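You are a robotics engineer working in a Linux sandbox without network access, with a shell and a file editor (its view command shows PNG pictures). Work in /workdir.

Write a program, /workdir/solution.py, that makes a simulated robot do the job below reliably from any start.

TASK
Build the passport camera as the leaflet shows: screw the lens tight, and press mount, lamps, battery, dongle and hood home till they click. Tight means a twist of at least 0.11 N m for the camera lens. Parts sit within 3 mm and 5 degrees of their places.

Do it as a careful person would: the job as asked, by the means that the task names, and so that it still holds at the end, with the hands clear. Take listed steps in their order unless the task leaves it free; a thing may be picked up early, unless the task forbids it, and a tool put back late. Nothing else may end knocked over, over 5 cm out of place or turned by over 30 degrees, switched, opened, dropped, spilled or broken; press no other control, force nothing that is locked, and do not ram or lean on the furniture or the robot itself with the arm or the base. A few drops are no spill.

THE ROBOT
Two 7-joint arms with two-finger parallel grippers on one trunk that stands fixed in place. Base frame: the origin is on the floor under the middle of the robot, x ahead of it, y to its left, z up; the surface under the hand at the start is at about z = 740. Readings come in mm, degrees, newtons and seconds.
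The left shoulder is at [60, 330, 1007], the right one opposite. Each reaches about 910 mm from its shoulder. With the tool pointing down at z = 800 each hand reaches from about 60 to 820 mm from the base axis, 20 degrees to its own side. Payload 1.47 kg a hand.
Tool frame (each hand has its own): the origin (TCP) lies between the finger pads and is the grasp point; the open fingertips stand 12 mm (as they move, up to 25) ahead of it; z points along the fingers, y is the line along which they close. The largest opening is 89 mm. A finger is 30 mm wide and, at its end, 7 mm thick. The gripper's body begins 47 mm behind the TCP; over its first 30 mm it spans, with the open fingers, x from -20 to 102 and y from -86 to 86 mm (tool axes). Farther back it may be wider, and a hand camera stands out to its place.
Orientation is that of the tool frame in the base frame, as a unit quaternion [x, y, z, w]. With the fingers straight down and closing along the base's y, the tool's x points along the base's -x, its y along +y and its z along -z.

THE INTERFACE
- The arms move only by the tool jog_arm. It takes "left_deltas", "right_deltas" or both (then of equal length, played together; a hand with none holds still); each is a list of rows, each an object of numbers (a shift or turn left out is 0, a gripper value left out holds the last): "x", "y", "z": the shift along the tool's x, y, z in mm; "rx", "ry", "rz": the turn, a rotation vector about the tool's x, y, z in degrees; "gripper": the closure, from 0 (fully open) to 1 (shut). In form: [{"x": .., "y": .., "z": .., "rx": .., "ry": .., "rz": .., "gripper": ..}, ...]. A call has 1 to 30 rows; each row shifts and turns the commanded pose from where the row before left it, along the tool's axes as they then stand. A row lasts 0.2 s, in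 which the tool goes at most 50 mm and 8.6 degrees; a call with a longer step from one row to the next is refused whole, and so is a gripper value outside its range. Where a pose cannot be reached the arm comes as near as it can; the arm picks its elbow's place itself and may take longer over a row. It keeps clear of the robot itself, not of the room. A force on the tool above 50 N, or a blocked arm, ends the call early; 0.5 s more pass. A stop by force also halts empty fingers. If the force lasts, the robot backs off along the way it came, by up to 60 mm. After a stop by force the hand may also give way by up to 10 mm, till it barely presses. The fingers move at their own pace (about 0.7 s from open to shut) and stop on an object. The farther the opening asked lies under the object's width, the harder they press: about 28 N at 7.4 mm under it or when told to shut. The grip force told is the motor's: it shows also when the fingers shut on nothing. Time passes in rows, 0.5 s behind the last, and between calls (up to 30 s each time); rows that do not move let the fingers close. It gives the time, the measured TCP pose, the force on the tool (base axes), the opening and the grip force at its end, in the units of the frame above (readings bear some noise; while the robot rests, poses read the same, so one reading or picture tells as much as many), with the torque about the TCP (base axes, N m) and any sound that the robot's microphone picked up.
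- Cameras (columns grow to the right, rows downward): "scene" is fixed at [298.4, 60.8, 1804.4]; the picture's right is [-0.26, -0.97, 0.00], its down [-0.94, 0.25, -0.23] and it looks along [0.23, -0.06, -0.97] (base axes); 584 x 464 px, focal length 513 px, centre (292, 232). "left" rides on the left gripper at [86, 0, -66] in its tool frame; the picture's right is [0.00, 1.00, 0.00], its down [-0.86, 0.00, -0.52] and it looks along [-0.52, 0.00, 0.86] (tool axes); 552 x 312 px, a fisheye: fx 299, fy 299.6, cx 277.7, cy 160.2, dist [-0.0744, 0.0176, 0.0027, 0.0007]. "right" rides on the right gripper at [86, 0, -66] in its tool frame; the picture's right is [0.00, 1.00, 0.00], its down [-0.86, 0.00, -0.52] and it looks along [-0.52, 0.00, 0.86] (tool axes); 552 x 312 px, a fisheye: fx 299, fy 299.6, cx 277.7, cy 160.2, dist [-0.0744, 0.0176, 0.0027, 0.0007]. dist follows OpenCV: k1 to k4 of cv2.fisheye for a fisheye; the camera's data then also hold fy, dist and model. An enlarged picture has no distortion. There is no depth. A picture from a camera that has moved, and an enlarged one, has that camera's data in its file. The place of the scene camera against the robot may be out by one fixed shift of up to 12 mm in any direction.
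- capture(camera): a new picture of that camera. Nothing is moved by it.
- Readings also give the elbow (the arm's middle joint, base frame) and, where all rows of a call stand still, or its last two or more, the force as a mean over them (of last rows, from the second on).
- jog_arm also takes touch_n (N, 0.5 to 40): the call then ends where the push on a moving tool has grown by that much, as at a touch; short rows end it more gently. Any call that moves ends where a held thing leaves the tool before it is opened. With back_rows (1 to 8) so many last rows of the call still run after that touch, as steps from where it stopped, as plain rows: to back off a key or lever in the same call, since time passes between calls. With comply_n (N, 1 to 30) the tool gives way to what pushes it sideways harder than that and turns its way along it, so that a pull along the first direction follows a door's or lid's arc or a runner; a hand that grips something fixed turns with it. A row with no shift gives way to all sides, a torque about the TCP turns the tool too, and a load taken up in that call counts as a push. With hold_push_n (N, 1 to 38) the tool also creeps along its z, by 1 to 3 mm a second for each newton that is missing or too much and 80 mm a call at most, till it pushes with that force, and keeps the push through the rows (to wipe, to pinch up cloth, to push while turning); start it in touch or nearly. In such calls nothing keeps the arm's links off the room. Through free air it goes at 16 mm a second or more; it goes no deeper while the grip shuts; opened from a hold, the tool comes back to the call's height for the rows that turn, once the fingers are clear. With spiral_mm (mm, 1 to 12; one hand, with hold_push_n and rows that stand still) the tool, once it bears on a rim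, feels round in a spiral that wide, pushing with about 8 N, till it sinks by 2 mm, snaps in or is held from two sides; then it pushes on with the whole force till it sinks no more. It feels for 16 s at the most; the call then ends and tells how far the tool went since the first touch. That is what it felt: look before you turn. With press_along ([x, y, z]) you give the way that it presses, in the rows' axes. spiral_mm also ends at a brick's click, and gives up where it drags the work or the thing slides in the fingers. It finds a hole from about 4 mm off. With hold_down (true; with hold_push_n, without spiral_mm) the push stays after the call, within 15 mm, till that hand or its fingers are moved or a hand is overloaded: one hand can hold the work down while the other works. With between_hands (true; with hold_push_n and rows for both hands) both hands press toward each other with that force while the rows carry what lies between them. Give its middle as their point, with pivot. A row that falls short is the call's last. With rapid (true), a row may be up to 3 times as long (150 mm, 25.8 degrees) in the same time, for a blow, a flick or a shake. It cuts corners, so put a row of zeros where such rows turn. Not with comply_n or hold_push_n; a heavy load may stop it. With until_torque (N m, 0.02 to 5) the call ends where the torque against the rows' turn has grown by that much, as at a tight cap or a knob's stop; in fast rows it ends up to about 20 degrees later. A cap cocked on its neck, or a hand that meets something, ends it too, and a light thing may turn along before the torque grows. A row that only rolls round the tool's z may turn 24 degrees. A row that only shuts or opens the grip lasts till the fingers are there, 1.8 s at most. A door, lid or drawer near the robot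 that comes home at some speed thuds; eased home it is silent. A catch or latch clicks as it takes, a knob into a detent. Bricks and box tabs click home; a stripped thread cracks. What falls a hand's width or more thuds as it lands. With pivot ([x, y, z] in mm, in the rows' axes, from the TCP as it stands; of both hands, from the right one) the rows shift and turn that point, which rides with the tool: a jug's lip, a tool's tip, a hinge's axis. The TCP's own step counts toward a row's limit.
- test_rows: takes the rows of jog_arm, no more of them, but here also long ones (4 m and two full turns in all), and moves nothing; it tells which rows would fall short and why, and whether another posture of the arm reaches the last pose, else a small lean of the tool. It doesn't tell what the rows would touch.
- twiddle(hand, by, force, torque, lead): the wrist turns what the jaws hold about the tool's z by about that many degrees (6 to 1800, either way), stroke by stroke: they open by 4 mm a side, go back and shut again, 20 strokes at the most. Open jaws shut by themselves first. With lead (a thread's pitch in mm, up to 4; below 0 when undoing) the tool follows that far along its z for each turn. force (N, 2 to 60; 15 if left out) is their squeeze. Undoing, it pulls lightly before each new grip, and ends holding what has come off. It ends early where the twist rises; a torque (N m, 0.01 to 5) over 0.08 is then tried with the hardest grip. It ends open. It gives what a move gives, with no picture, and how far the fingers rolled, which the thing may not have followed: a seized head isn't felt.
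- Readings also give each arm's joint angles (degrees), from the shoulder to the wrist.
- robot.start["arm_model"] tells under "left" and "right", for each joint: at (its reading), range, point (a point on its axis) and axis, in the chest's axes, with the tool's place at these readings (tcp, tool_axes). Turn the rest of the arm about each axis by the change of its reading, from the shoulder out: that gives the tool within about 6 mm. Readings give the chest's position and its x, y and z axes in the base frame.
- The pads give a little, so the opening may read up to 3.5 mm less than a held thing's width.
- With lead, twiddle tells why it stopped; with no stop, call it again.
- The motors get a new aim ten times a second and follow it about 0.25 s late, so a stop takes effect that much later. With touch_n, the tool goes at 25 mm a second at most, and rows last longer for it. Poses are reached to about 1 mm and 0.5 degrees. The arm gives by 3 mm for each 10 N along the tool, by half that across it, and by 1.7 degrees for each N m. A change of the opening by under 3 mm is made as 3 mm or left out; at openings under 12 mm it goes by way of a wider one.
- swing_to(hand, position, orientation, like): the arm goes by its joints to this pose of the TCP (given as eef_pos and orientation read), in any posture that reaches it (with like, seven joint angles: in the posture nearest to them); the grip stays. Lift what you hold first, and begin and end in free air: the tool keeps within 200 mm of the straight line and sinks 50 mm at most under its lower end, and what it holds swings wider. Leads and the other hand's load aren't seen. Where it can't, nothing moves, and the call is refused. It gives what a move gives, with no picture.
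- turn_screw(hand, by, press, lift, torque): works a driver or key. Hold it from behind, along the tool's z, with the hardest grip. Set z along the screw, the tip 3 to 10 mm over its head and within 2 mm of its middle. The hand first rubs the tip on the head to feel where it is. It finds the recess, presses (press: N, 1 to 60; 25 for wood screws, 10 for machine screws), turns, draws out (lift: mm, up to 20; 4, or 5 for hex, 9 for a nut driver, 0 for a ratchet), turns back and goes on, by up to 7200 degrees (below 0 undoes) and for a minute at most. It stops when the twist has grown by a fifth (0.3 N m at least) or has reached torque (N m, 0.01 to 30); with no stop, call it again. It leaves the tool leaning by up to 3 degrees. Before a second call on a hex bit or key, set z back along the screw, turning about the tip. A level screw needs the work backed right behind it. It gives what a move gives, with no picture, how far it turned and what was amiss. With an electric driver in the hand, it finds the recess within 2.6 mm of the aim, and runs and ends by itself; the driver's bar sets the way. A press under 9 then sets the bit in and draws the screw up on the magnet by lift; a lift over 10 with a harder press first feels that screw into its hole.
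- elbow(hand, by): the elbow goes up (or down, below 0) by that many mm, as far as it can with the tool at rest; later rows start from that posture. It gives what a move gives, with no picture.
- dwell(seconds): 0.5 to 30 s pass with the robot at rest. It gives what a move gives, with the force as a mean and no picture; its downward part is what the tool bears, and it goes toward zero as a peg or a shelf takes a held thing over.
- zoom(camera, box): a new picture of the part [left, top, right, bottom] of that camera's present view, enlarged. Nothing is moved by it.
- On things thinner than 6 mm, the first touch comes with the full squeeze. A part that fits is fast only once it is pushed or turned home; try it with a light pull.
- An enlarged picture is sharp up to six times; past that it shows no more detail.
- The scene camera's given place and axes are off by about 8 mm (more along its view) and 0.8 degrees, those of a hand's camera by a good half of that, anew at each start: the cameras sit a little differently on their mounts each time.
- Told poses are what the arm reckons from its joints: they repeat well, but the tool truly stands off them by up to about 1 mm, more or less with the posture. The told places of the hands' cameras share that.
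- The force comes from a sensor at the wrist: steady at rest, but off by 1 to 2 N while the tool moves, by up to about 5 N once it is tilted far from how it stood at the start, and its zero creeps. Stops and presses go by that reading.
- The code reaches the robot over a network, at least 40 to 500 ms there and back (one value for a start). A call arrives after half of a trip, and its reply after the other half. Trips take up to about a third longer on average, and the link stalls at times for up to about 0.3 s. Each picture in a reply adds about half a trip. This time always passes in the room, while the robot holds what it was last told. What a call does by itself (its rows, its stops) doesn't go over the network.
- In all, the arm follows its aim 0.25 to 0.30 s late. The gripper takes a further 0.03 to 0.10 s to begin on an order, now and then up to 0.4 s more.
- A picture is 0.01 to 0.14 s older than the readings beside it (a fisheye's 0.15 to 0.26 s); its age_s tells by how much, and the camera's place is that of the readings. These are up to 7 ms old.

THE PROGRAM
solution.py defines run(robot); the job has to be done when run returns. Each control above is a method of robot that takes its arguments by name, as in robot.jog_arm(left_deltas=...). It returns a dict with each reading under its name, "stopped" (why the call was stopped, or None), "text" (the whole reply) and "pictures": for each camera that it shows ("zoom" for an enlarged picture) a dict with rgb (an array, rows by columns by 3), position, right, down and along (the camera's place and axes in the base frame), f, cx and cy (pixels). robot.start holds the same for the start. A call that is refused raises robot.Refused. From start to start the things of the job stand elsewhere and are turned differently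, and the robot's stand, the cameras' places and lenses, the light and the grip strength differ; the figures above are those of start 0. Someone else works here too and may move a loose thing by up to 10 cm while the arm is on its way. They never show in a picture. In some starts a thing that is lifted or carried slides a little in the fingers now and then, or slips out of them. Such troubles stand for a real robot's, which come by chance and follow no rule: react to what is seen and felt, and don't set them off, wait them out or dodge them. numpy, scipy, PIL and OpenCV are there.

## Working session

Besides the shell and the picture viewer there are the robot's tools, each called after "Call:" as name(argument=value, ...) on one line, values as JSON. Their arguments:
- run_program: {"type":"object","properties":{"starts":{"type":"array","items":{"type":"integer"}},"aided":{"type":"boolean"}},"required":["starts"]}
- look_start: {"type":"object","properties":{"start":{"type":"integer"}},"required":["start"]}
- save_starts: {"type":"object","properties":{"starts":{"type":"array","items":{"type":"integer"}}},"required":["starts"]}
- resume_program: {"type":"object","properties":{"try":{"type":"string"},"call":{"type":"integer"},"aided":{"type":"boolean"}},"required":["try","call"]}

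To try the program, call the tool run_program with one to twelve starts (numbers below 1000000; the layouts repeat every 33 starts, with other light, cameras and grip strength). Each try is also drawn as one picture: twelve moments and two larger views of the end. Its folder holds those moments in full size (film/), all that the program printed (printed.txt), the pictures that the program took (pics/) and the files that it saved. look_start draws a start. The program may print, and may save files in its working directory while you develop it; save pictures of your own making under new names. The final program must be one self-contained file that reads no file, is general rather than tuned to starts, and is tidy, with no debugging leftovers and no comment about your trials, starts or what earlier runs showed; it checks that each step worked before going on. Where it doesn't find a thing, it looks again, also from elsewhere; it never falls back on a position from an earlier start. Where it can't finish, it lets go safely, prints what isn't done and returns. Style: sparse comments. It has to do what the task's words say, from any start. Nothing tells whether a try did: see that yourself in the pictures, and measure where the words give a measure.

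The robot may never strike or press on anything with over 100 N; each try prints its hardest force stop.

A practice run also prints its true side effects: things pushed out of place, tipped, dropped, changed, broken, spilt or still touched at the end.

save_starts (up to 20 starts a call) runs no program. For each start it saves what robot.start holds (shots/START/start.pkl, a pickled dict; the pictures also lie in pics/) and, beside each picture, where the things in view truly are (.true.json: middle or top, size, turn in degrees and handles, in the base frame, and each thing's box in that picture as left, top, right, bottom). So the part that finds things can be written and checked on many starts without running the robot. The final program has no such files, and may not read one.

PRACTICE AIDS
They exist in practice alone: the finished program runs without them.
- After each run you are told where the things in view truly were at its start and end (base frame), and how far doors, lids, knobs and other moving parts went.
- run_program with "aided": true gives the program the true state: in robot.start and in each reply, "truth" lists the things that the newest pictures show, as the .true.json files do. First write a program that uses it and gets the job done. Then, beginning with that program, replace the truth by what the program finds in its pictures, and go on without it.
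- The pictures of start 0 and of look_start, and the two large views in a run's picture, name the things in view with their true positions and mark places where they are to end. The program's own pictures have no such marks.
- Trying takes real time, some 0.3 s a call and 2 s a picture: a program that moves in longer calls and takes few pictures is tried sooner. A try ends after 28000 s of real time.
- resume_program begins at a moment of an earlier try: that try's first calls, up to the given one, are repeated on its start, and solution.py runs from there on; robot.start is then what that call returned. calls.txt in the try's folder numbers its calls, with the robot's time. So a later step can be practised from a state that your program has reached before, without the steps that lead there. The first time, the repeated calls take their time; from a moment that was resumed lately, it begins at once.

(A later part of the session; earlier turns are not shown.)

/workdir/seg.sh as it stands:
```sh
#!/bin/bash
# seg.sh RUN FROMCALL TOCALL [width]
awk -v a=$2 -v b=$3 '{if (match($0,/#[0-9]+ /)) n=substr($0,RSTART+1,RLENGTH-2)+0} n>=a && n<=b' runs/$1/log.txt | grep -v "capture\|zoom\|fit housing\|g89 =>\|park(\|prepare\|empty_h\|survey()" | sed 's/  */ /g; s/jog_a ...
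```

Call:
resume_program(try="029_start6", call=360, aided=true)

```text
start 6: the program ran to its end; ended at 898 s after 92 calls; force stops 0; side effects: none; picture: runs/049_start6/film.png
truly, at the start (base frame, mm): camera housing middle [684.0, -40.0, 760.0], turned -90.0 degrees; sensor board middle [626.0, 175.0, 756.0], turned -77.0 degrees; lens filter middle [424.0, 161.0, 745.0], turned 13.0 degrees; lens mount middle [725.0, 289.0, 747.0], turned -70.0 degrees; camera lens middle [538.0, 70.0, 762.0], turned 44.0 degrees; lens hood middle [833.0, 272.0, 752.0], turned -152.0 degrees; iris emitter middle [789.0, -99.0, 750.0], turned -22.0 degrees; flash pod middle [535.0, -149.0, 750.0], turned -25.0 degrees; flash pod middle [665.0, -236.0, 750.0], turned -12.0 degrees; flash pod middle [593.0, -405.0, 750.0], turned 87.0 degrees; iris emitter middle [742.0, -248.0, 750.0], turned 12.0 degrees; flash pod middle [782.0, -203.0, 750.0], turned 177.0 degrees; flash pod middle [661.0, -395.0, 750.0], turned -94.0 degrees; flash pod middle [762.0, -444.0, 750.0], turned -41.0 degrees; camera battery middle [546.0, -31.0, 751.0], turned -19.0 degrees; signing dongle middle [556.0, -321.0, 746.0], turned -37.0 degrees
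truly, at the end (base frame, mm): camera housing middle [684.0, -40.0, 760.0], turned -90.0 degrees; sensor board middle [684.0, -10.0, 772.0], turned -90.0 degrees; lens mount middle [684.0, -10.0, 777.0], turned -90.0 degrees; camera lens middle [684.0, -10.0, 801.0], turned 37.0 degrees; lens hood middle [684.0, -10.0, 827.0], turned 178.0 degrees; iris emitter middle [684.0, -70.0, 777.0], turned -22.0 degrees; flash pod middle [624.0, -10.0, 777.0], turned -25.0 degrees; flash pod middle [726.0, -53.0, 777.0], turned 2.0 degrees; flash pod middle [642.0, 33.0, 777.0], turned 131.0 degrees; iris emitter middle [684.0, 50.0, 777.0], turned 42.0 degrees; flash pod middle [744.0, -10.0, 777.0], turned -169.0 degrees; flash pod middle [641.0, -52.0, 777.0], turned -65.0 degrees; flash pod middle [727.0, 32.0, 777.0], turned 4.0 degrees; camera battery middle [713.0, -128.0, 777.0], turned -90.0 degrees; signing dongle middle [638.0, -128.0, 788.0], turned 90.0 degrees
[452] The camera is built.
calls 452 time 897.6
```

```bash
cd /workdir && ./seg.sh 049_start6 368 404 150 | head -60
```

```text
 #368 699s R 2r => <685.1,-7.5,827.2 y15 p-0> w42.2 F[0.0, 0.2, -0.8] 
 #369 701s R 5r T=4.00 => <685.4,-7.2,822.6 y15 p-0> w42.2 F[-0.1, 0.0, -0.4] 
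 #370 702s R 2r => <684.1,-8.1,822.6 y16 p-0> w42.2 F[-0.1, 0.3, -0.2] 
 #371 703s R 2r => <685.4,-8.3,822.6 y15 p-0> w42.2 F[-0.1, 0.1, -0.3] 
 #372 704s R 2r => <685.5,-7.4,822.6 y15 p-0> w42.2 F[-0.2, -0.3, -0.1] 
 #373 705s R 1r g49 => <685.6,-7.4,822.6 y16 p-0> w49.0 F[-0.3, 0.0, -0.2] 
 #374 706s R 5r => <685.0,-7.4,862.7 y16 p-0> w49.0 F[-0.1, 0.1, -0.2] 
 press( lens (-30.00 0.00 38.60))
 #375 708s R 3r g29 => <684.1,-10.8,871.9 y15 p-0> w28.9 F[-0.1, 0.3, -0.2] 
 #377 709s R 2r => <685.2,-10.7,857.2 y15 p0> w28.9 F[-0.1, 0.1, 0.0] 
 #378 711s R 11r T=4.00 => <685.1,-10.6,851.0 y15 p-0> w29.2 F[-0.3, 0.1, 0.8] 9 : TOUCH
 #379 713s R 5r P=5 => <684.2,-10.4,850.7 y15 p0> w29.2 F[-0.8, 0.3, 5.8] 
 #380 714s R 5r P=2 => <684.9,-10.5,850.9 y15 p0> w29.2 F[-0.3, 0.0, 2.8] 
 #381 716s R 5r => <684.8,-10.7,874.5 y15 p0> w29.2 F[-0.2, 0.1, -0.2] 
 -> 3.42 
 screw( (-30.00 0.00 38.60) 4)
 #382 718s R 9r g76 => <684.9,-11.1,859.6 y-18 p-0> w76.2 F[0.1, 0.2, -0.1] 
 fit lens moved [-0.3 -0.1 0.4] turn [ 0. -0. 0.] share 0.15
 #384 720s R 2r => <684.1,-11.0,855.8 y-18 p-0> w76.2 F[-0.3, 0.1, 0.0] 
 #385 723s R 13r T=5 => <683.8,-11.0,809.8 y-18 p-0> w76.2 F[-0.1, 0.2, 0.0] 
 #386 724s R 2r => <683.8,-11.0,809.8 y-18 p-0> w76.2 F[-0.1, 0.1, 0.0] 
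 !! MOVED camera lens [684.0, -5.0, 805.0] yaw29.0 -> [684.0, -10.0, 804.0] yaw34.0 tilt0
 #387 725s R 1r g0 => <684.0,-10.0,810.3 y-18 p0> w41.5 F[0.4, 2.7, 1.7] 
 #388 727s R 1r g76 => <684.5,-11.1,809.1 y-18 p-0> w76.2 F[-0.2, 0.0, 0.0] 
 #389 730s R 16r => <685.1,-10.0,809.5 y72 p-0> w76.2 F[-0.1, 0.1, -0.1] 
 #390 732s R 1r g0 => <684.7,-9.7,809.7 y72 p-0> w41.5 F[-0.3, 0.2, -0.1] 
 #391 733s R 1r g54 => <684.7,-9.7,809.7 y72 p-0> w54.1 F[-0.2, 0.2, -0.2] 
 #392 736s R 15r => <685.2,-9.9,810.1 y153 p-0> w54.1 F[0.0, 0.2, 0.0] 
 #393 738s R 1r g40 => <684.8,-10.4,810.0 y153 p-0> w42.2 F[0.1, 0.0, 0.0] 
 #394 742s R 21r P=10 until_torque=0.25 => <684.4,-9.9,806.8 y-99 p-0> w42.2 F[-1.7, -2.2, 10.2] 
 #395 744s R 1r g54 => <684.3,-9.9,806.6 y-99 p-0> w54.4 F[-0.2, 0.1, 0.0] 
 #396 745s R 2r => <685.6,-8.9,808.4 y-99 p-0> w54.4 F[-0.3, 0.4, -0.2] 
 #397 746s R 2r => <684.5,-9.7,809.2 y-99 p-0> w54.4 F[-0.1, 0.3, 0.0] 
 #398 752s R 30r => <684.3,-10.5,809.8 y104 p-0> w54.4 F[0.0, 0.2, 0.0] 
 #399 755s R 9r => <684.2,-10.5,810.0 y153 p0> w54.4 F[-0.1, 0.3, 0.0] 
 #400 756s R 1r g40 => <684.4,-10.2,810.1 y153 p0> w41.5 F[0.0, 0.4, 0.0] 
 #401 761s R 21r P=10 until_torque=0.25 => <684.1,-10.6,807.5 y-99 p-0> w41.5 F[0.6, -0.4, 9.4] 
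 #402 762s R 1r g54 => <684.1,-10.7,807.3 y-99 p-0> w54.1 F[-0.1, 0.3, -0.2] 
 #403 763s R 2r => <684.3,-9.2,807.7 y-99 p-0> w54.1 F[0.0, 0.2, -0.3] 
 #404 764s R 2r => <684.5,-10.4,810.5 y-99 p-0> w54.1 F[0.1, 0.2, -0.1] 
```

```bash
cd /workdir && ./build.sh dev.py && wc -l src/* solution.py && cat build.sh && cat dev.py
```

```text
    83 src/p1_base.py
   159 src/p2_shapes.py
   287 src/p3_vision.py
   343 src/p4_world.py
   269 src/p5_plan.py
   221 src/p6_arm.py
   434 src/p7_task.py
  1966 solution.py
  3762 total
#!/bin/bash
# build.sh [dev file]: concatenates src/p*.py (+ optional dev tail)
cat src/p[0-9]*.py > core.py
if [ -n "$1" ]; then cat core.py "$@" > solution.py; else cp core.py solution.py; fi


# ================================================================ DEV ONLY
import sys, pickle, time, traceback, base64, zlib, builtins
np.set_printoptions(precision=1, suppress=True, linewidth=200)
_LOG = open('log.txt', 'w')
_REC = open('recs.pkl', 'wb')
_D = dict(n=0, t=0, truth=[], recs=[], states={}, depth=0, views=[], job=None)
RESUME = None
_KIND = {'camera housing': 'housing', 'sensor board': 'board', 'lens filter': 'filter', 'lens mount': 'mount', 'camera lens': 'lens', 'lens hood': 'hood', 'iris emitter': 'emitter', 'flash pod': 'pod', 'camera battery': 'battery', 'signing dongle': 'dongle'}
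def log(*a): builtins.print(' ' * _D['depth'], *a, file=_LOG, flush=True)
def print(*a):
    log('PRINT', *a); builtins.print(f"[{_D['n']}]", *a)
_BLANK = np.zeros((2, 2, 3), np.uint8)
def enc(o):
    if isinstance(o, Pose): return ('#Pose', o.p, o.R)
    if isinstance(o, Thing): return ('#Thing', enc(o.__dict__))
    if isinstance(o, World): return ('#World', enc(o.__dict__))
    if isinstance(o, View): return ('#View', enc({k: v for k, v in o.__dict__.items() if k not in ('rgb', 'classes')}))
    if isinstance(o, Arm):
        d = enc({k: v for k, v in o.__dict__.items() if k != 'robot'})
        if d['wide']: d['wide'][1]['shot'] = dict(d['wide'][1]['shot'], rgb=_BLANK)
        return ('#Arm', d)
    if isinstance(o, Job): return ('#Job', enc({k: v for k, v in o.__dict__.items() if k != 'robot'}))
    if isinstance(o, dict): return {k: enc(v) for k, v in o.items()}
    if isinstance(o, (list, tuple)) and not hasattr(o, '_fields'): return type(o)(enc(v) for v in o)
    if hasattr(o, '_fields'): return None
    return o.copy() if isinstance(o, np.ndarray) and o.size < 1000 else o
def dec(o):
    if isinstance(o, tuple) and o and isinstance(o[0], str) and o[0][:1] == '#':
        if o[0] == '#Pose': return Pose(o[1], o[2])
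        x = object.__new__(globals()[o[0][1:]]); x.__dict__.update(dec(o[1]))
        if o[0] == '#View':
            x.balance(getattr(x, 'gain', 1))
        if o[0] == '#World':
            x.__dict__.setdefault('letdowns', []); x.leaflet = [('paper', p) for _, p in x.leaflet]
        return x
    if isinstance(o, dict): return {k: dec(v) for k, v in o.items()}
    if isinstance(o, (list, tuple)): return type(o)(dec(v) for v in o)
    return o
def fmt(o):
    if isinstance(o, Pose):
        y, p = yaw_pitch(o.R)
        return f"<{o.p[0]:.1f},{o.p[1]:.1f},{o.p[2]:.1f} " + (f"y{wrap(y):.0f} p{p:.0f}>" if o.R[2, 2] < -0.3 else f"yaw{bearing(o.R[:,0]):.1f} z{o.R[2,2]:.3f}>")
    if isinstance(o, Thing): return f"{o.kind}{fmt(o.pose)}"
    if isinstance(o, Arm): return o.hand[0].upper()
    if isinstance(o, Plan): return f"Plan({o.cost:.1f} {o.arm.hand[0]} {fmt(o.grip)} w{o.width} o{o.opening:.0f} -> {fmt(o.goal)})"
    if isinstance(o, (View, Job, World)): return ''
    if isinstance(o, (float, np.floating)): return f"{o:.2f}"
    if isinstance(o, (list, tuple)): return '(' + ' '.join(fmt(v) for v in o[:6]) + ')'
    return str(o).replace('\n', ' ')[:70]
def true_near(kind, p):
    c = [t for t in _D['truth'] if _KIND.get(t['name']) == kind]
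    if not c: return ''
    t = min(c, key=lambda t: norm(np.array(t['centre']) - p))
    return f"TRUE {t['centre']} yaw{t['yaw']} tilt{t['tilt']} z{t['foot_top_z']}"
_call = Arm.call
def call(self, name, **k):
    _D['n'] += 1
    rows = k.get(self.hand + '_deltas')
    d = f"{len(rows)}r" + ''.join(f" g{(1 - r['gripper']) * OPEN:.0f}" for r in rows if 'gripper' in r) if rows else ''
    d += ''.join(f" {a}={fmt(b)}" for a, b in k.items() if 'deltas' not in a and a not in ('hand', 'like', 'press_along', 'orientation', 'camera'))
    orig = getattr(self.robot, name); got = []
    class R:
        Refused = self.robot.Refused
    def f(**kk):
        got.append(orig(**kk)); return got[0]
    rb = self.robot; r = R(); setattr(r, name, f); self.robot = r
    try:
        return _call(self, name, **k)
    finally:
        self.robot = rb
        if got:
            r = got[0]; _D['t'] = r.get('time_s', _D['t']); _D['last'] = r
            if r.get('truth'):
                for t in r['truth']:
                    old = [o for o in _D['truth'] if o['name'] == t['name']]
                    if len(old) < sum(o['name'] == t['name'] for o in r['truth']) or (t['name'] in ('flash pod', 'iris emitter') and _D.get('names') != [o['name'] for o in r['truth']]): continue
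                    o = min(old, key=lambda o: norm(np.subtract(o['centre'], t['centre'])))
                    dd = norm(np.subtract(o['centre'], t['centre']))
                    if (self.held is None or t['name'] == 'camera housing' or dd > 9) and (dd > 5 or t['name'] == 'camera housing' and dd > 1.8 or abs(t['tilt'] - o['tilt']) > 8) and not (self.held and norm(t['centre'] - (self.pose @ self.held.pose)(POINTS[self.held.kind].mean(0))) < 14):
                        log(f"!! MOVED {t['name']} {o['centre']} yaw{o['yaw']} -> {t['centre']} yaw{t['yaw']} tilt{t['tilt']}")
                _D['truth'] = r['truth']; _D['names'] = [o['name'] for o in r['truth']]
            h = self.hand
            s = ''
            if h + '_eef_pos' in r:
                s = f"{fmt(self.pose)} w{self.width} F{r[h + '_ft_force']}"
                if name in ('swing_to', 'twiddle') or abs(self.joints[[2, 4]]).max() > 60 or abs(self.joints[6]) > 140: s += f" J{np.round(self.joints).astype(int)}"
            known = ('time_s', 'left_', 'right_', 'chest', 'truth', 'left joints', 'right joints')
            extra = ' | '.join(l.strip() for l in r.get('text', '').split('\n') if l.strip() and not l.strip().startswith(known)) if name not in ('zoom', 'capture') else ''
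            extra = extra.replace("the force on the tool changed by as much as was asked; the commanded pose now lies on the row's line, as far along as the tool got", 'TOUCH')
            extra = re.sub(r'stops so far[^|]*\|?|; the commanded pose is now the measured one|stopped in row |\((left|right) hand\)', '', extra)
            log(f"#{_D['n']} {_D['t']:.0f}s {h[0].upper()} {name} {d} => {s} {extra[:330]}")
        else: log(f"#{_D['n']} {name} {d} REFUSED")
Arm.call = call
_look = Arm.look
def look(self, *a, **k):
    v = _look(self, *a, **k); v.hand = self.hand; v.n = _D['n']; v.offset = self.offset; v.owner = self.hand; v.width = self.width; _D['views'].append(v); return v
Arm.look = look
def trace(owner, name, after=None, record=False, quiet=False):
    f = getattr(owner, name, None) if owner else globals().get(name)
    if f is None: return
    def g(*a, **k):
        if not quiet: log(f"{name}({' '.join(fmt(x) for x in a)})")
        rec = None
        if record:
            job = _D['job']; rec = dict(name=name, n=_D['n'], args=enc(a[1:]), job=enc(job) if job else None, truth=_D['truth']); nv = len(_D['views'])
        _D['depth'] += 1; t0 = time.process_time(); out = None
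        try:
            out = f(*a, **k)
            if out is not None or after: log(f"{name + ' ' if quiet else ''}-> {fmt(out)} {after(out, *a) if after else ''}" + (f" cpu{time.process_time() - t0:.1f}" if time.process_time() - t0 > 1.5 else ''))
            return out
        except Setback as e:
            log(f"SETBACK in {name}: {e}"); raise
        except Exception:
            log(traceback.format_exc()); raise
        finally:
            _D['depth'] -= 1
            if rec:
                rec.update(views=enc(_D['views'][nv:]), out=enc(out), after=enc(_D['job']), truth_after=_D['truth']); pickle.dump(rec, _REC); _REC.flush(); del _D['views'][nv:]
    setattr(owner, name, g) if owner else globals().__setitem__(name, g)
def _survey(out, job, *a):
    w = job.world
    return f"housing {fmt(w.housing)} loose " + ' '.join(f"{t.kind[:3]}({t.middle[0]:.0f},{t.middle[1]:.0f}):{t.score:.2f}" for t in w.loose) + f" clutter {len(w.clutter)}"
trace(Job, 'survey', _survey, True)
trace(Job, 'examine', lambda o, j, arm, t, *a: fmt(t) + true_near(t.kind, t.pose.p), True)
trace(Job, 'sight', lambda o, j, arm, *a: f"hold {fmt(arm.held.pose)} at {fmt(arm.pose @ arm.held.pose)} {true_near(arm.held.kind, arm.pose.p)} housing {fmt(j.world.housing)} {true_near('housing', 0)}", True)
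trace(Job, 'press', None, True)
trace(Job, 'screw', None, True)
trace(Arm, 'enclosed')
trace(Job, 'choose', quiet=True)
for n in ('drag', 'draw_near', 'take', 'set_down', 'put_aside', 'insert', 'empty_hands', 'park', 'prepare'): trace(Job, n)
trace(Arm, 'calibrate', lambda o, a: f"{fmt(a.offset.p)} {rotvec(a.offset.R)}")
_fp = fit_pose
def fit_pose(view, kind, pose, *a, **k):
    out = _fp(view, kind, pose, *a, **k)
    if _D.get('live') and sys._getframe(1).f_code.co_name != 'refined': log(f"fit {kind} moved {out[0].p - pose.p} turn {rotvec(out[0].R @ pose.R.T)} share {out[1]:.2f}")
    return out
_install = Job.install
def install(self):
    _D['states'][_D['n']] = enc(self); pickle.dump(dict(states=_D['states']), open('log.pkl', 'wb'))
    kind, place = self.pending or max(self.remaining()[0], key=lambda item: self.world.housing(item[1])[0])
    log(f"==== INSTALL {kind} {np.round(place)} after call {_D['n']}")
    _install(self)
    log(f"==== DONE {kind}", true_near(kind, self.world.housing(place)), 'want', self.world.housing(place), true_near('housing', 0))
Job.install = install
_init = Job.__init__
def init(self, robot):
    _D['job'] = self; _D['live'] = True
    if RESUME:
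        n, st = pickle.loads(zlib.decompress(base64.b64decode(RESUME)))
        self.__dict__.update(dec(st).__dict__); _D['n'] = n; self.robot = robot
        self.sounds = Counter(self.sounds)
        for a in self.arms: a.robot = robot; a.sounds = self.sounds
        def once(): del self.survey, self.empty_hands
        self.survey = once; self.empty_hands = lambda: None
    else: _init(self, robot)
Job.__init__ = init
_enc = enc
def enc(o):
    if isinstance(o, Job): return ('#Job', _enc({k: v for k, v in o.__dict__.items() if k != 'robot' and not callable(v)}))
    return _enc(o)
_run = run
def run(robot):
    try: _run(robot)
    except BaseException:
        log(traceback.format_exc()); builtins.print(traceback.format_exc()[-250:])
    finally:
        import resource; log('maxrss', resource.getrusage(0).ru_maxrss // 1024)
        builtins.print('calls', _D['n'], 'time', _D['t'])
```

Call:
run_program(starts=[1,16,12,5,7], aided=true)

```text
start 1: the program ran to its end; ended at 943 s after 468 calls; force stops 0; side effects: none; picture: runs/050_start1/film.png
truly, at the start (base frame, mm): camera housing middle [636.0, 12.0, 760.0], turned -80.0 degrees; sensor board middle [583.0, 191.0, 756.0], turned -90.0 degrees; lens filter middle [487.0, -15.0, 745.0], turned -112.0 degrees; lens mount middle [694.0, 299.0, 747.0], turned 51.0 degrees; camera lens middle [429.0, 177.0, 762.0], turned 158.0 degrees; lens hood middle [466.0, 326.0, 752.0], turned -139.0 degrees; iris emitter middle [476.0, -363.0, 750.0], turned 98.0 degrees; flash pod middle [649.0, -250.0, 750.0], turned 39.0 degrees; flash pod middle [488.0, -153.0, 750.0], turned 67.0 degrees; flash pod middle [504.0, -100.0, 750.0], turned 111.0 degrees; iris emitter middle [638.0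, -165.0, 750.0], turned -57.0 degrees; flash pod middle [511.0, -194.0, 750.0], turned -176.0 degrees; flash pod middle [673.0, -385.0, 750.0], turned 68.0 degrees; flash pod middle [568.0, -225.0, 750.0], turned 41.0 degrees; camera battery middle [828.0, -261.0, 751.0], turned -17.0 degrees; signing dongle middle [742.0, -354.0, 746.0], turned -125.0 degrees
truly, at the end (base frame, mm): camera housing middle [636.0, 12.0, 760.0], turned -80.0 degrees; sensor board middle [631.0, 42.0, 772.0], turned -81.0 degrees; lens filter middle [630.0, 42.0, 783.0], turned -112.0 degrees; lens mount middle [631.0, 41.0, 777.0], turned 98.0 degrees; camera lens middle [631.0, 41.0, 800.0], turned 158.0 degrees; lens hood middle [631.0, 41.0, 827.0], turned -169.0 degrees; iris emitter middle [621.0, 101.0, 777.0], turned 143.0 degrees; flash pod middle [680.0, 7.0, 777.0], turned 69.0 degrees; flash pod middle [582.0, 76.0, 777.0], turned 82.0 degrees; flash pod middle [572.0, 31.0, 777.0], turned 108.0 degrees; iris emitter middle [641.0, -18.0, 777.0], turned -58.0 degrees; flash pod middle [596.0, -8.0, 777.0], turned -161.0 degrees; flash pod middle [690.0, 51.0, 777.0], turned 98.0 degrees; flash pod middle [666.0, 90.0, 777.0], turned 57.0 degrees; camera battery middle [680.0, -70.0, 777.0], turned 100.0 degrees; signing dongle middle [606.0, -83.0, 788.0], turned 100.0 degrees
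[237] Looking again: the pod is not where it was
[291] Looking again: there was no room to take the battery
[468] The camera is built.
calls 468 time 943.3

start 16: the program ran to its end; ended at 925 s after 453 calls; force stops 2, the hardest at 50 N; side effects: none; picture: runs/050_start16/film.png
truly, at the start (base frame, mm): camera housing middle [634.0, -90.0, 760.0], turned -90.0 degrees; sensor board middle [521.0, 77.0, 756.0], turned -116.0 degrees; lens filter middle [677.0, 205.0, 745.0], turned -47.0 degrees; lens mount middle [696.0, 95.0, 747.0], turned -172.0 degrees; camera lens middle [432.0, 261.0, 762.0], turned 92.0 degrees; lens hood middle [774.0, 239.0, 752.0], turned 19.0 degrees; iris emitter middle [533.0, -434.0, 750.0], turned 103.0 degrees; flash pod middle [608.0, -539.0, 750.0], turned 4.0 degrees; flash pod middle [740.0, -196.0, 750.0], turned 160.0 degrees; flash pod middle [740.0, -251.0, 750.0], turned -164.0 degrees; iris emitter middle [735.0, -488.0, 750.0], turned 65.0 degrees; flash pod middle [515.0, -104.0, 750.0], turned -114.0 degrees; flash pod middle [804.0, -377.0, 750.0], turned 58.0 degrees; flash pod middle [627.0, -403.0, 750.0], turned 128.0 degrees; camera battery middle [470.0, -192.0, 751.0], turned 127.0 degrees; signing dongle middle [566.0, -333.0, 746.0], turned -87.0 degrees
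truly, at the end (base frame, mm): camera housing middle [634.0, -90.0, 760.0], turned -90.0 degrees; sensor board middle [634.0, -60.0, 772.0], turned -90.0 degrees; lens filter middle [634.0, -60.0, 783.0], turned -78.0 degrees; lens mount middle [634.0, -60.0, 777.0], turned -90.0 degrees; camera lens middle [634.0, -60.0, 801.0], turned 66.0 degrees; lens hood middle [634.0, -60.0, 827.0], turned -7.0 degrees; iris emitter middle [634.0, 0.0, 777.0], turned 149.0 degrees; flash pod middle [592.0, -18.0, 777.0], turned 44.0 degrees; flash pod middle [676.0, -102.0, 777.0], turned 159.0 degrees; flash pod middle [676.0, -18.0, 777.0], turned -164.0 degrees; iris emitter middle [634.0, -120.0, 777.0], turned 95.0 degrees; flash pod middle [574.0, -60.0, 777.0], turned -115.0 degrees; flash pod middle [694.0, -60.0, 777.0], turned 73.0 degrees; flash pod middle [592.0, -102.0, 777.0], turned 157.0 degrees; camera battery middle [664.0, -178.0, 777.0], turned 90.0 degrees; signing dongle middle [589.0, -178.0, 788.0], turned 90.0 degrees
[453] The camera is built.
calls 453 time 925.2

start 12: the program ran to its end; ended at 831 s after 398 calls; force stops 1, the hardest at 70 N; side effects: none; picture: runs/050_start12/film.png
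truly, at the start (base frame, mm): camera housing middle [692.0, -17.0, 760.0], turned 89.0 degrees; sensor board middle [673.0, 171.0, 756.0], turned -74.0 degrees; lens filter middle [557.0, 247.0, 745.0], turned 125.0 degrees; lens mount middle [761.0, 147.0, 747.0], turned 104.0 degrees; camera lens middle [749.0, 392.0, 762.0], turned -118.0 degrees; lens hood middle [493.0, 105.0, 752.0], turned 121.0 degrees; iris emitter middle [709.0, -329.0, 750.0], turned -95.0 degrees; flash pod middle [536.0, -107.0, 750.0], turned -73.0 degrees; flash pod middle [794.0, -420.0, 750.0], turned 166.0 degrees; flash pod middle [485.0, -74.0, 750.0], turned 10.0 degrees; iris emitter middle [635.0, -331.0, 750.0], turned 179.0 degrees; flash pod middle [794.0, -167.0, 750.0], turned -127.0 degrees; flash pod middle [497.0, -326.0, 750.0], turned -119.0 degrees; flash pod middle [585.0, -297.0, 750.0], turned -84.0 degrees; camera battery middle [520.0, 8.0, 751.0], turned -37.0 degrees; signing dongle middle [717.0, -213.0, 746.0], turned 8.0 degrees
truly, at the end (base frame, mm): camera housing middle [692.0, -17.0, 760.0], turned 89.0 degrees; sensor board middle [692.0, -47.0, 772.0], turned -91.0 degrees; lens filter middle [691.0, -47.0, 783.0], turned 95.0 degrees; lens mount middle [692.0, -47.0, 777.0], turned 89.0 degrees; camera lens middle [692.0, -47.0, 801.0], turned -144.0 degrees; lens hood middle [692.0, -47.0, 827.0], turned 92.0 degrees; iris emitter middle [693.0, 13.0, 777.0], turned -65.0 degrees; flash pod middle [650.0, -4.0, 777.0], turned -58.0 degrees; flash pod middle [735.0, -6.0, 777.0], turned -163.0 degrees; flash pod middle [632.0, -46.0, 777.0], turned 10.0 degrees; iris emitter middle [690.0, -107.0, 777.0], turned 179.0 degrees; flash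 pod middle [752.0, -49.0, 777.0], turned -112.0 degrees; flash pod middle [648.0, -89.0, 777.0], turned -105.0 degrees; flash pod middle [733.0, -91.0, 777.0], turned -83.0 degrees; camera battery middle [664.0, 71.0, 777.0], turned -91.0 degrees; signing dongle middle [739.0, 69.0, 788.0], turned 89.0 degrees
[398] The camera is built.
calls 398 time 830.9

start 5: the program ran to its end; ended at 1007 s after 477 calls; force stops 1, the hardest at 50 N; side effects: none; picture: runs/050_start5/film.png
truly, at the start (base frame, mm): camera housing middle [530.0, 20.0, 760.0], turned 173.0 degrees; sensor board middle [757.0, 196.0, 756.0], turned -88.0 degrees; lens filter middle [719.0, -176.0, 745.0], turned -110.0 degrees; lens mount middle [677.0, 211.0, 747.0], turned 124.0 degrees; camera lens middle [603.0, 379.0, 762.0], turned -113.0 degrees; lens hood middle [875.0, 248.0, 752.0], turned 51.0 degrees; iris emitter middle [764.0, -53.0, 750.0], turned 177.0 degrees; flash pod middle [769.0, -449.0, 750.0], turned -143.0 degrees; flash pod middle [698.0, -490.0, 750.0], turned 71.0 degrees; flash pod middle [737.0, -390.0, 750.0], turned 166.0 degrees; iris emitter middle [669.0, -394.0, 750.0], turned 128.0 degrees; flash pod middle [508.0, -330.0, 750.0], turned 40.0 degrees; flash pod middle [473.0, -246.0, 750.0], turned -10.0 degrees; flash pod middle [592.0, -412.0, 750.0], turned 81.0 degrees; camera battery middle [906.0, -301.0, 751.0], turned -151.0 degrees; signing dongle middle [553.0, -144.0, 746.0], turned -110.0 degrees
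truly, at the end (base frame, mm): camera housing middle [530.0, 20.0, 760.0], turned 173.0 degrees; sensor board middle [560.0, 16.0, 772.0], turned 173.0 degrees; lens filter middle [560.0, 16.0, 783.0], turned -94.0 degrees; lens mount middle [560.0, 16.0, 777.0], turned 173.0 degrees; camera lens middle [560.0, 16.0, 801.0], turned -140.0 degrees; lens hood middle [560.0, 16.0, 827.0], turned 21.0 degrees; iris emitter middle [620.0, 9.0, 777.0], turned -168.0 degrees; flash pod middle [608.0, 53.0, 777.0], turned -98.0 degrees; flash pod middle [568.0, 76.0, 777.0], turned 130.0 degrees; flash pod middle [597.0, -31.0, 777.0], turned -164.0 degrees; iris emitter middle [501.0, 24.0, 777.0], turned 174.0 degrees; flash pod middle [523.0, 64.0, 777.0], turned 70.0 degrees; flash pod middle [513.0, -21.0, 777.0], turned 5.0 degrees; flash pod middle [553.0, -43.0, 777.0], turned 126.0 degrees; camera battery middle [439.0, 1.0, 777.0], turned 173.0 degrees; signing dongle middle [449.0, 76.0, 788.0], turned 173.0 degrees
[477] The camera is built.
calls 477 time 1006.4

start 7: the program ran to its end; ended at 1036 s after 461 calls; force stops 0; side effects: none; picture: runs/050_start7/film.png
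truly, at the start (base frame, mm): camera housing middle [699.0, -17.0, 760.0], turned -92.0 degrees; sensor board middle [651.0, 186.0, 756.0], turned -87.0 degrees; lens filter middle [474.0, -14.0, 745.0], turned -143.0 degrees; lens mount middle [752.0, 328.0, 747.0], turned 38.0 degrees; camera lens middle [762.0, 237.0, 762.0], turned 40.0 degrees; lens hood middle [545.0, 130.0, 752.0], turned -83.0 degrees; iris emitter middle [664.0, -364.0, 750.0], turned 131.0 degrees; flash pod middle [623.0, -320.0, 750.0], turned -90.0 degrees; flash pod middle [565.0, -149.0, 750.0], turned -120.0 degrees; flash pod middle [636.0, -421.0, 750.0], turned -40.0 degrees; iris emitter middle [720.0, -511.0, 750.0], turned 39.0 degrees; flash pod middle [511.0, -113.0, 750.0], turned -135.0 degrees; flash pod middle [528.0, -427.0, 750.0], turned -179.0 degrees; flash pod middle [646.0, -166.0, 750.0], turned -97.0 degrees; camera battery middle [741.0, -239.0, 751.0], turned -153.0 degrees; signing dongle middle [617.0, -239.0, 746.0], turned -2.0 degrees
truly, at the end (base frame, mm): camera housing middle [686.0, -10.0, 760.0], turned -92.0 degrees; sensor board middle [687.0, 20.0, 772.0], turned -91.0 degrees; lens mount middle [687.0, 20.0, 777.0], turned 88.0 degrees; camera lens middle [687.0, 20.0, 801.0], turned 28.0 degrees; lens hood middle [687.0, 20.0, 827.0], turned -98.0 degrees; iris emitter middle [685.0, -40.0, 777.0], turned 161.0 degrees; flash pod middle [728.0, -24.0, 777.0], turned -60.0 degrees; flash pod middle [645.0, 64.0, 777.0], turned -105.0 degrees; flash pod middle [730.0, 61.0, 777.0], turned -10.0 degrees; iris emitter middle [688.0, 80.0, 777.0], turned 84.0 degrees; flash pod middle [627.0, 22.0, 777.0], turned -135.0 degrees; flash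 pod middle [643.0, -21.0, 777.0], turned -135.0 degrees; flash pod middle [747.0, 18.0, 777.0], turned -82.0 degrees; camera battery middle [713.0, -99.0, 777.0], turned -92.0 degrees; signing dongle middle [638.0, -97.0, 788.0], turned 88.0 degrees
[461] The camera is built.
calls 461 time 1036.2
```

```bash
cd /workdir && grep -n -i "force" runs/050_start12/log.txt | grep -i -E "stop|above|N" | head; echo ----; grep -n "MOVED camera housing" runs/050_start*/log.txt; echo ---; grep -n -E "SETBACK|PRINT" runs/050_start*/log.txt; echo; grep -c -i "pop" runs/050_start*/log.txt
```

```text
463:  #263 500s R jog_arm 5r hold_push_n=28 => <671.2,75.8,815.5 y30 p16> w0.0 F[-1.1, -0.4, 1.0] heard: snap |  5 : the force on the tool passed its limit at 70 N (the readings are from after the stop)
601:  #358 747s R twiddle  by=600 force=3 torque=0.18 lead=1.00 => <691.5,-47.6,809.7 y-12 p-0> w62.8 F[-0.2, 0.3, -0.5] J[ 33  57 -17  58  16  67  29]  fingers rolled: 62.0 | strokes: 3 | stopped: the twist at the wrist rose to the torque asked for
604:  #361 764s R twiddle  by=600 force=3 torque=0.18 lead=1.00 => <691.5,-47.5,809.7 y66 p-0> w63.2 F[-0.7, 0.4, -0.2] J[ 25  56  -2  59   2  66 -43]  fingers rolled: 1.0 | strokes: 2 | stopped: the twist at the wrist rose to the torque asked for
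----
runs/050_start7/log.txt:77:  !! MOVED camera housing [699.0, -17.0, 760.0] yaw-92.0 -> [686.0, -10.0, 760.0] yaw-91.0 tilt0
---
runs/050_start1/log.txt:406:   SETBACK in examine: the pod is not where it was
runs/050_start1/log.txt:407:  SETBACK in take: the pod is not where it was
runs/050_start1/log.txt:408: PRINT Looking again: the pod is not where it was
runs/050_start1/log.txt:518:  SETBACK in take: there was no room to take the battery
runs/050_start1/log.txt:519: PRINT Looking again: there was no room to take the battery
runs/050_start1/log.txt:796: PRINT The camera is built.
runs/050_start12/log.txt:667: PRINT The camera is built.
runs/050_start16/log.txt:738: PRINT The camera is built.
runs/050_start5/log.txt:772: PRINT The camera is built.
runs/050_start7/log.txt:743: PRINT The camera is built.

runs/050_start1/log.txt:1
runs/050_start12/log.txt:0
runs/050_start16/log.txt:0
runs/050_start5/log.txt:0
runs/050_start7/log.txt:0
```

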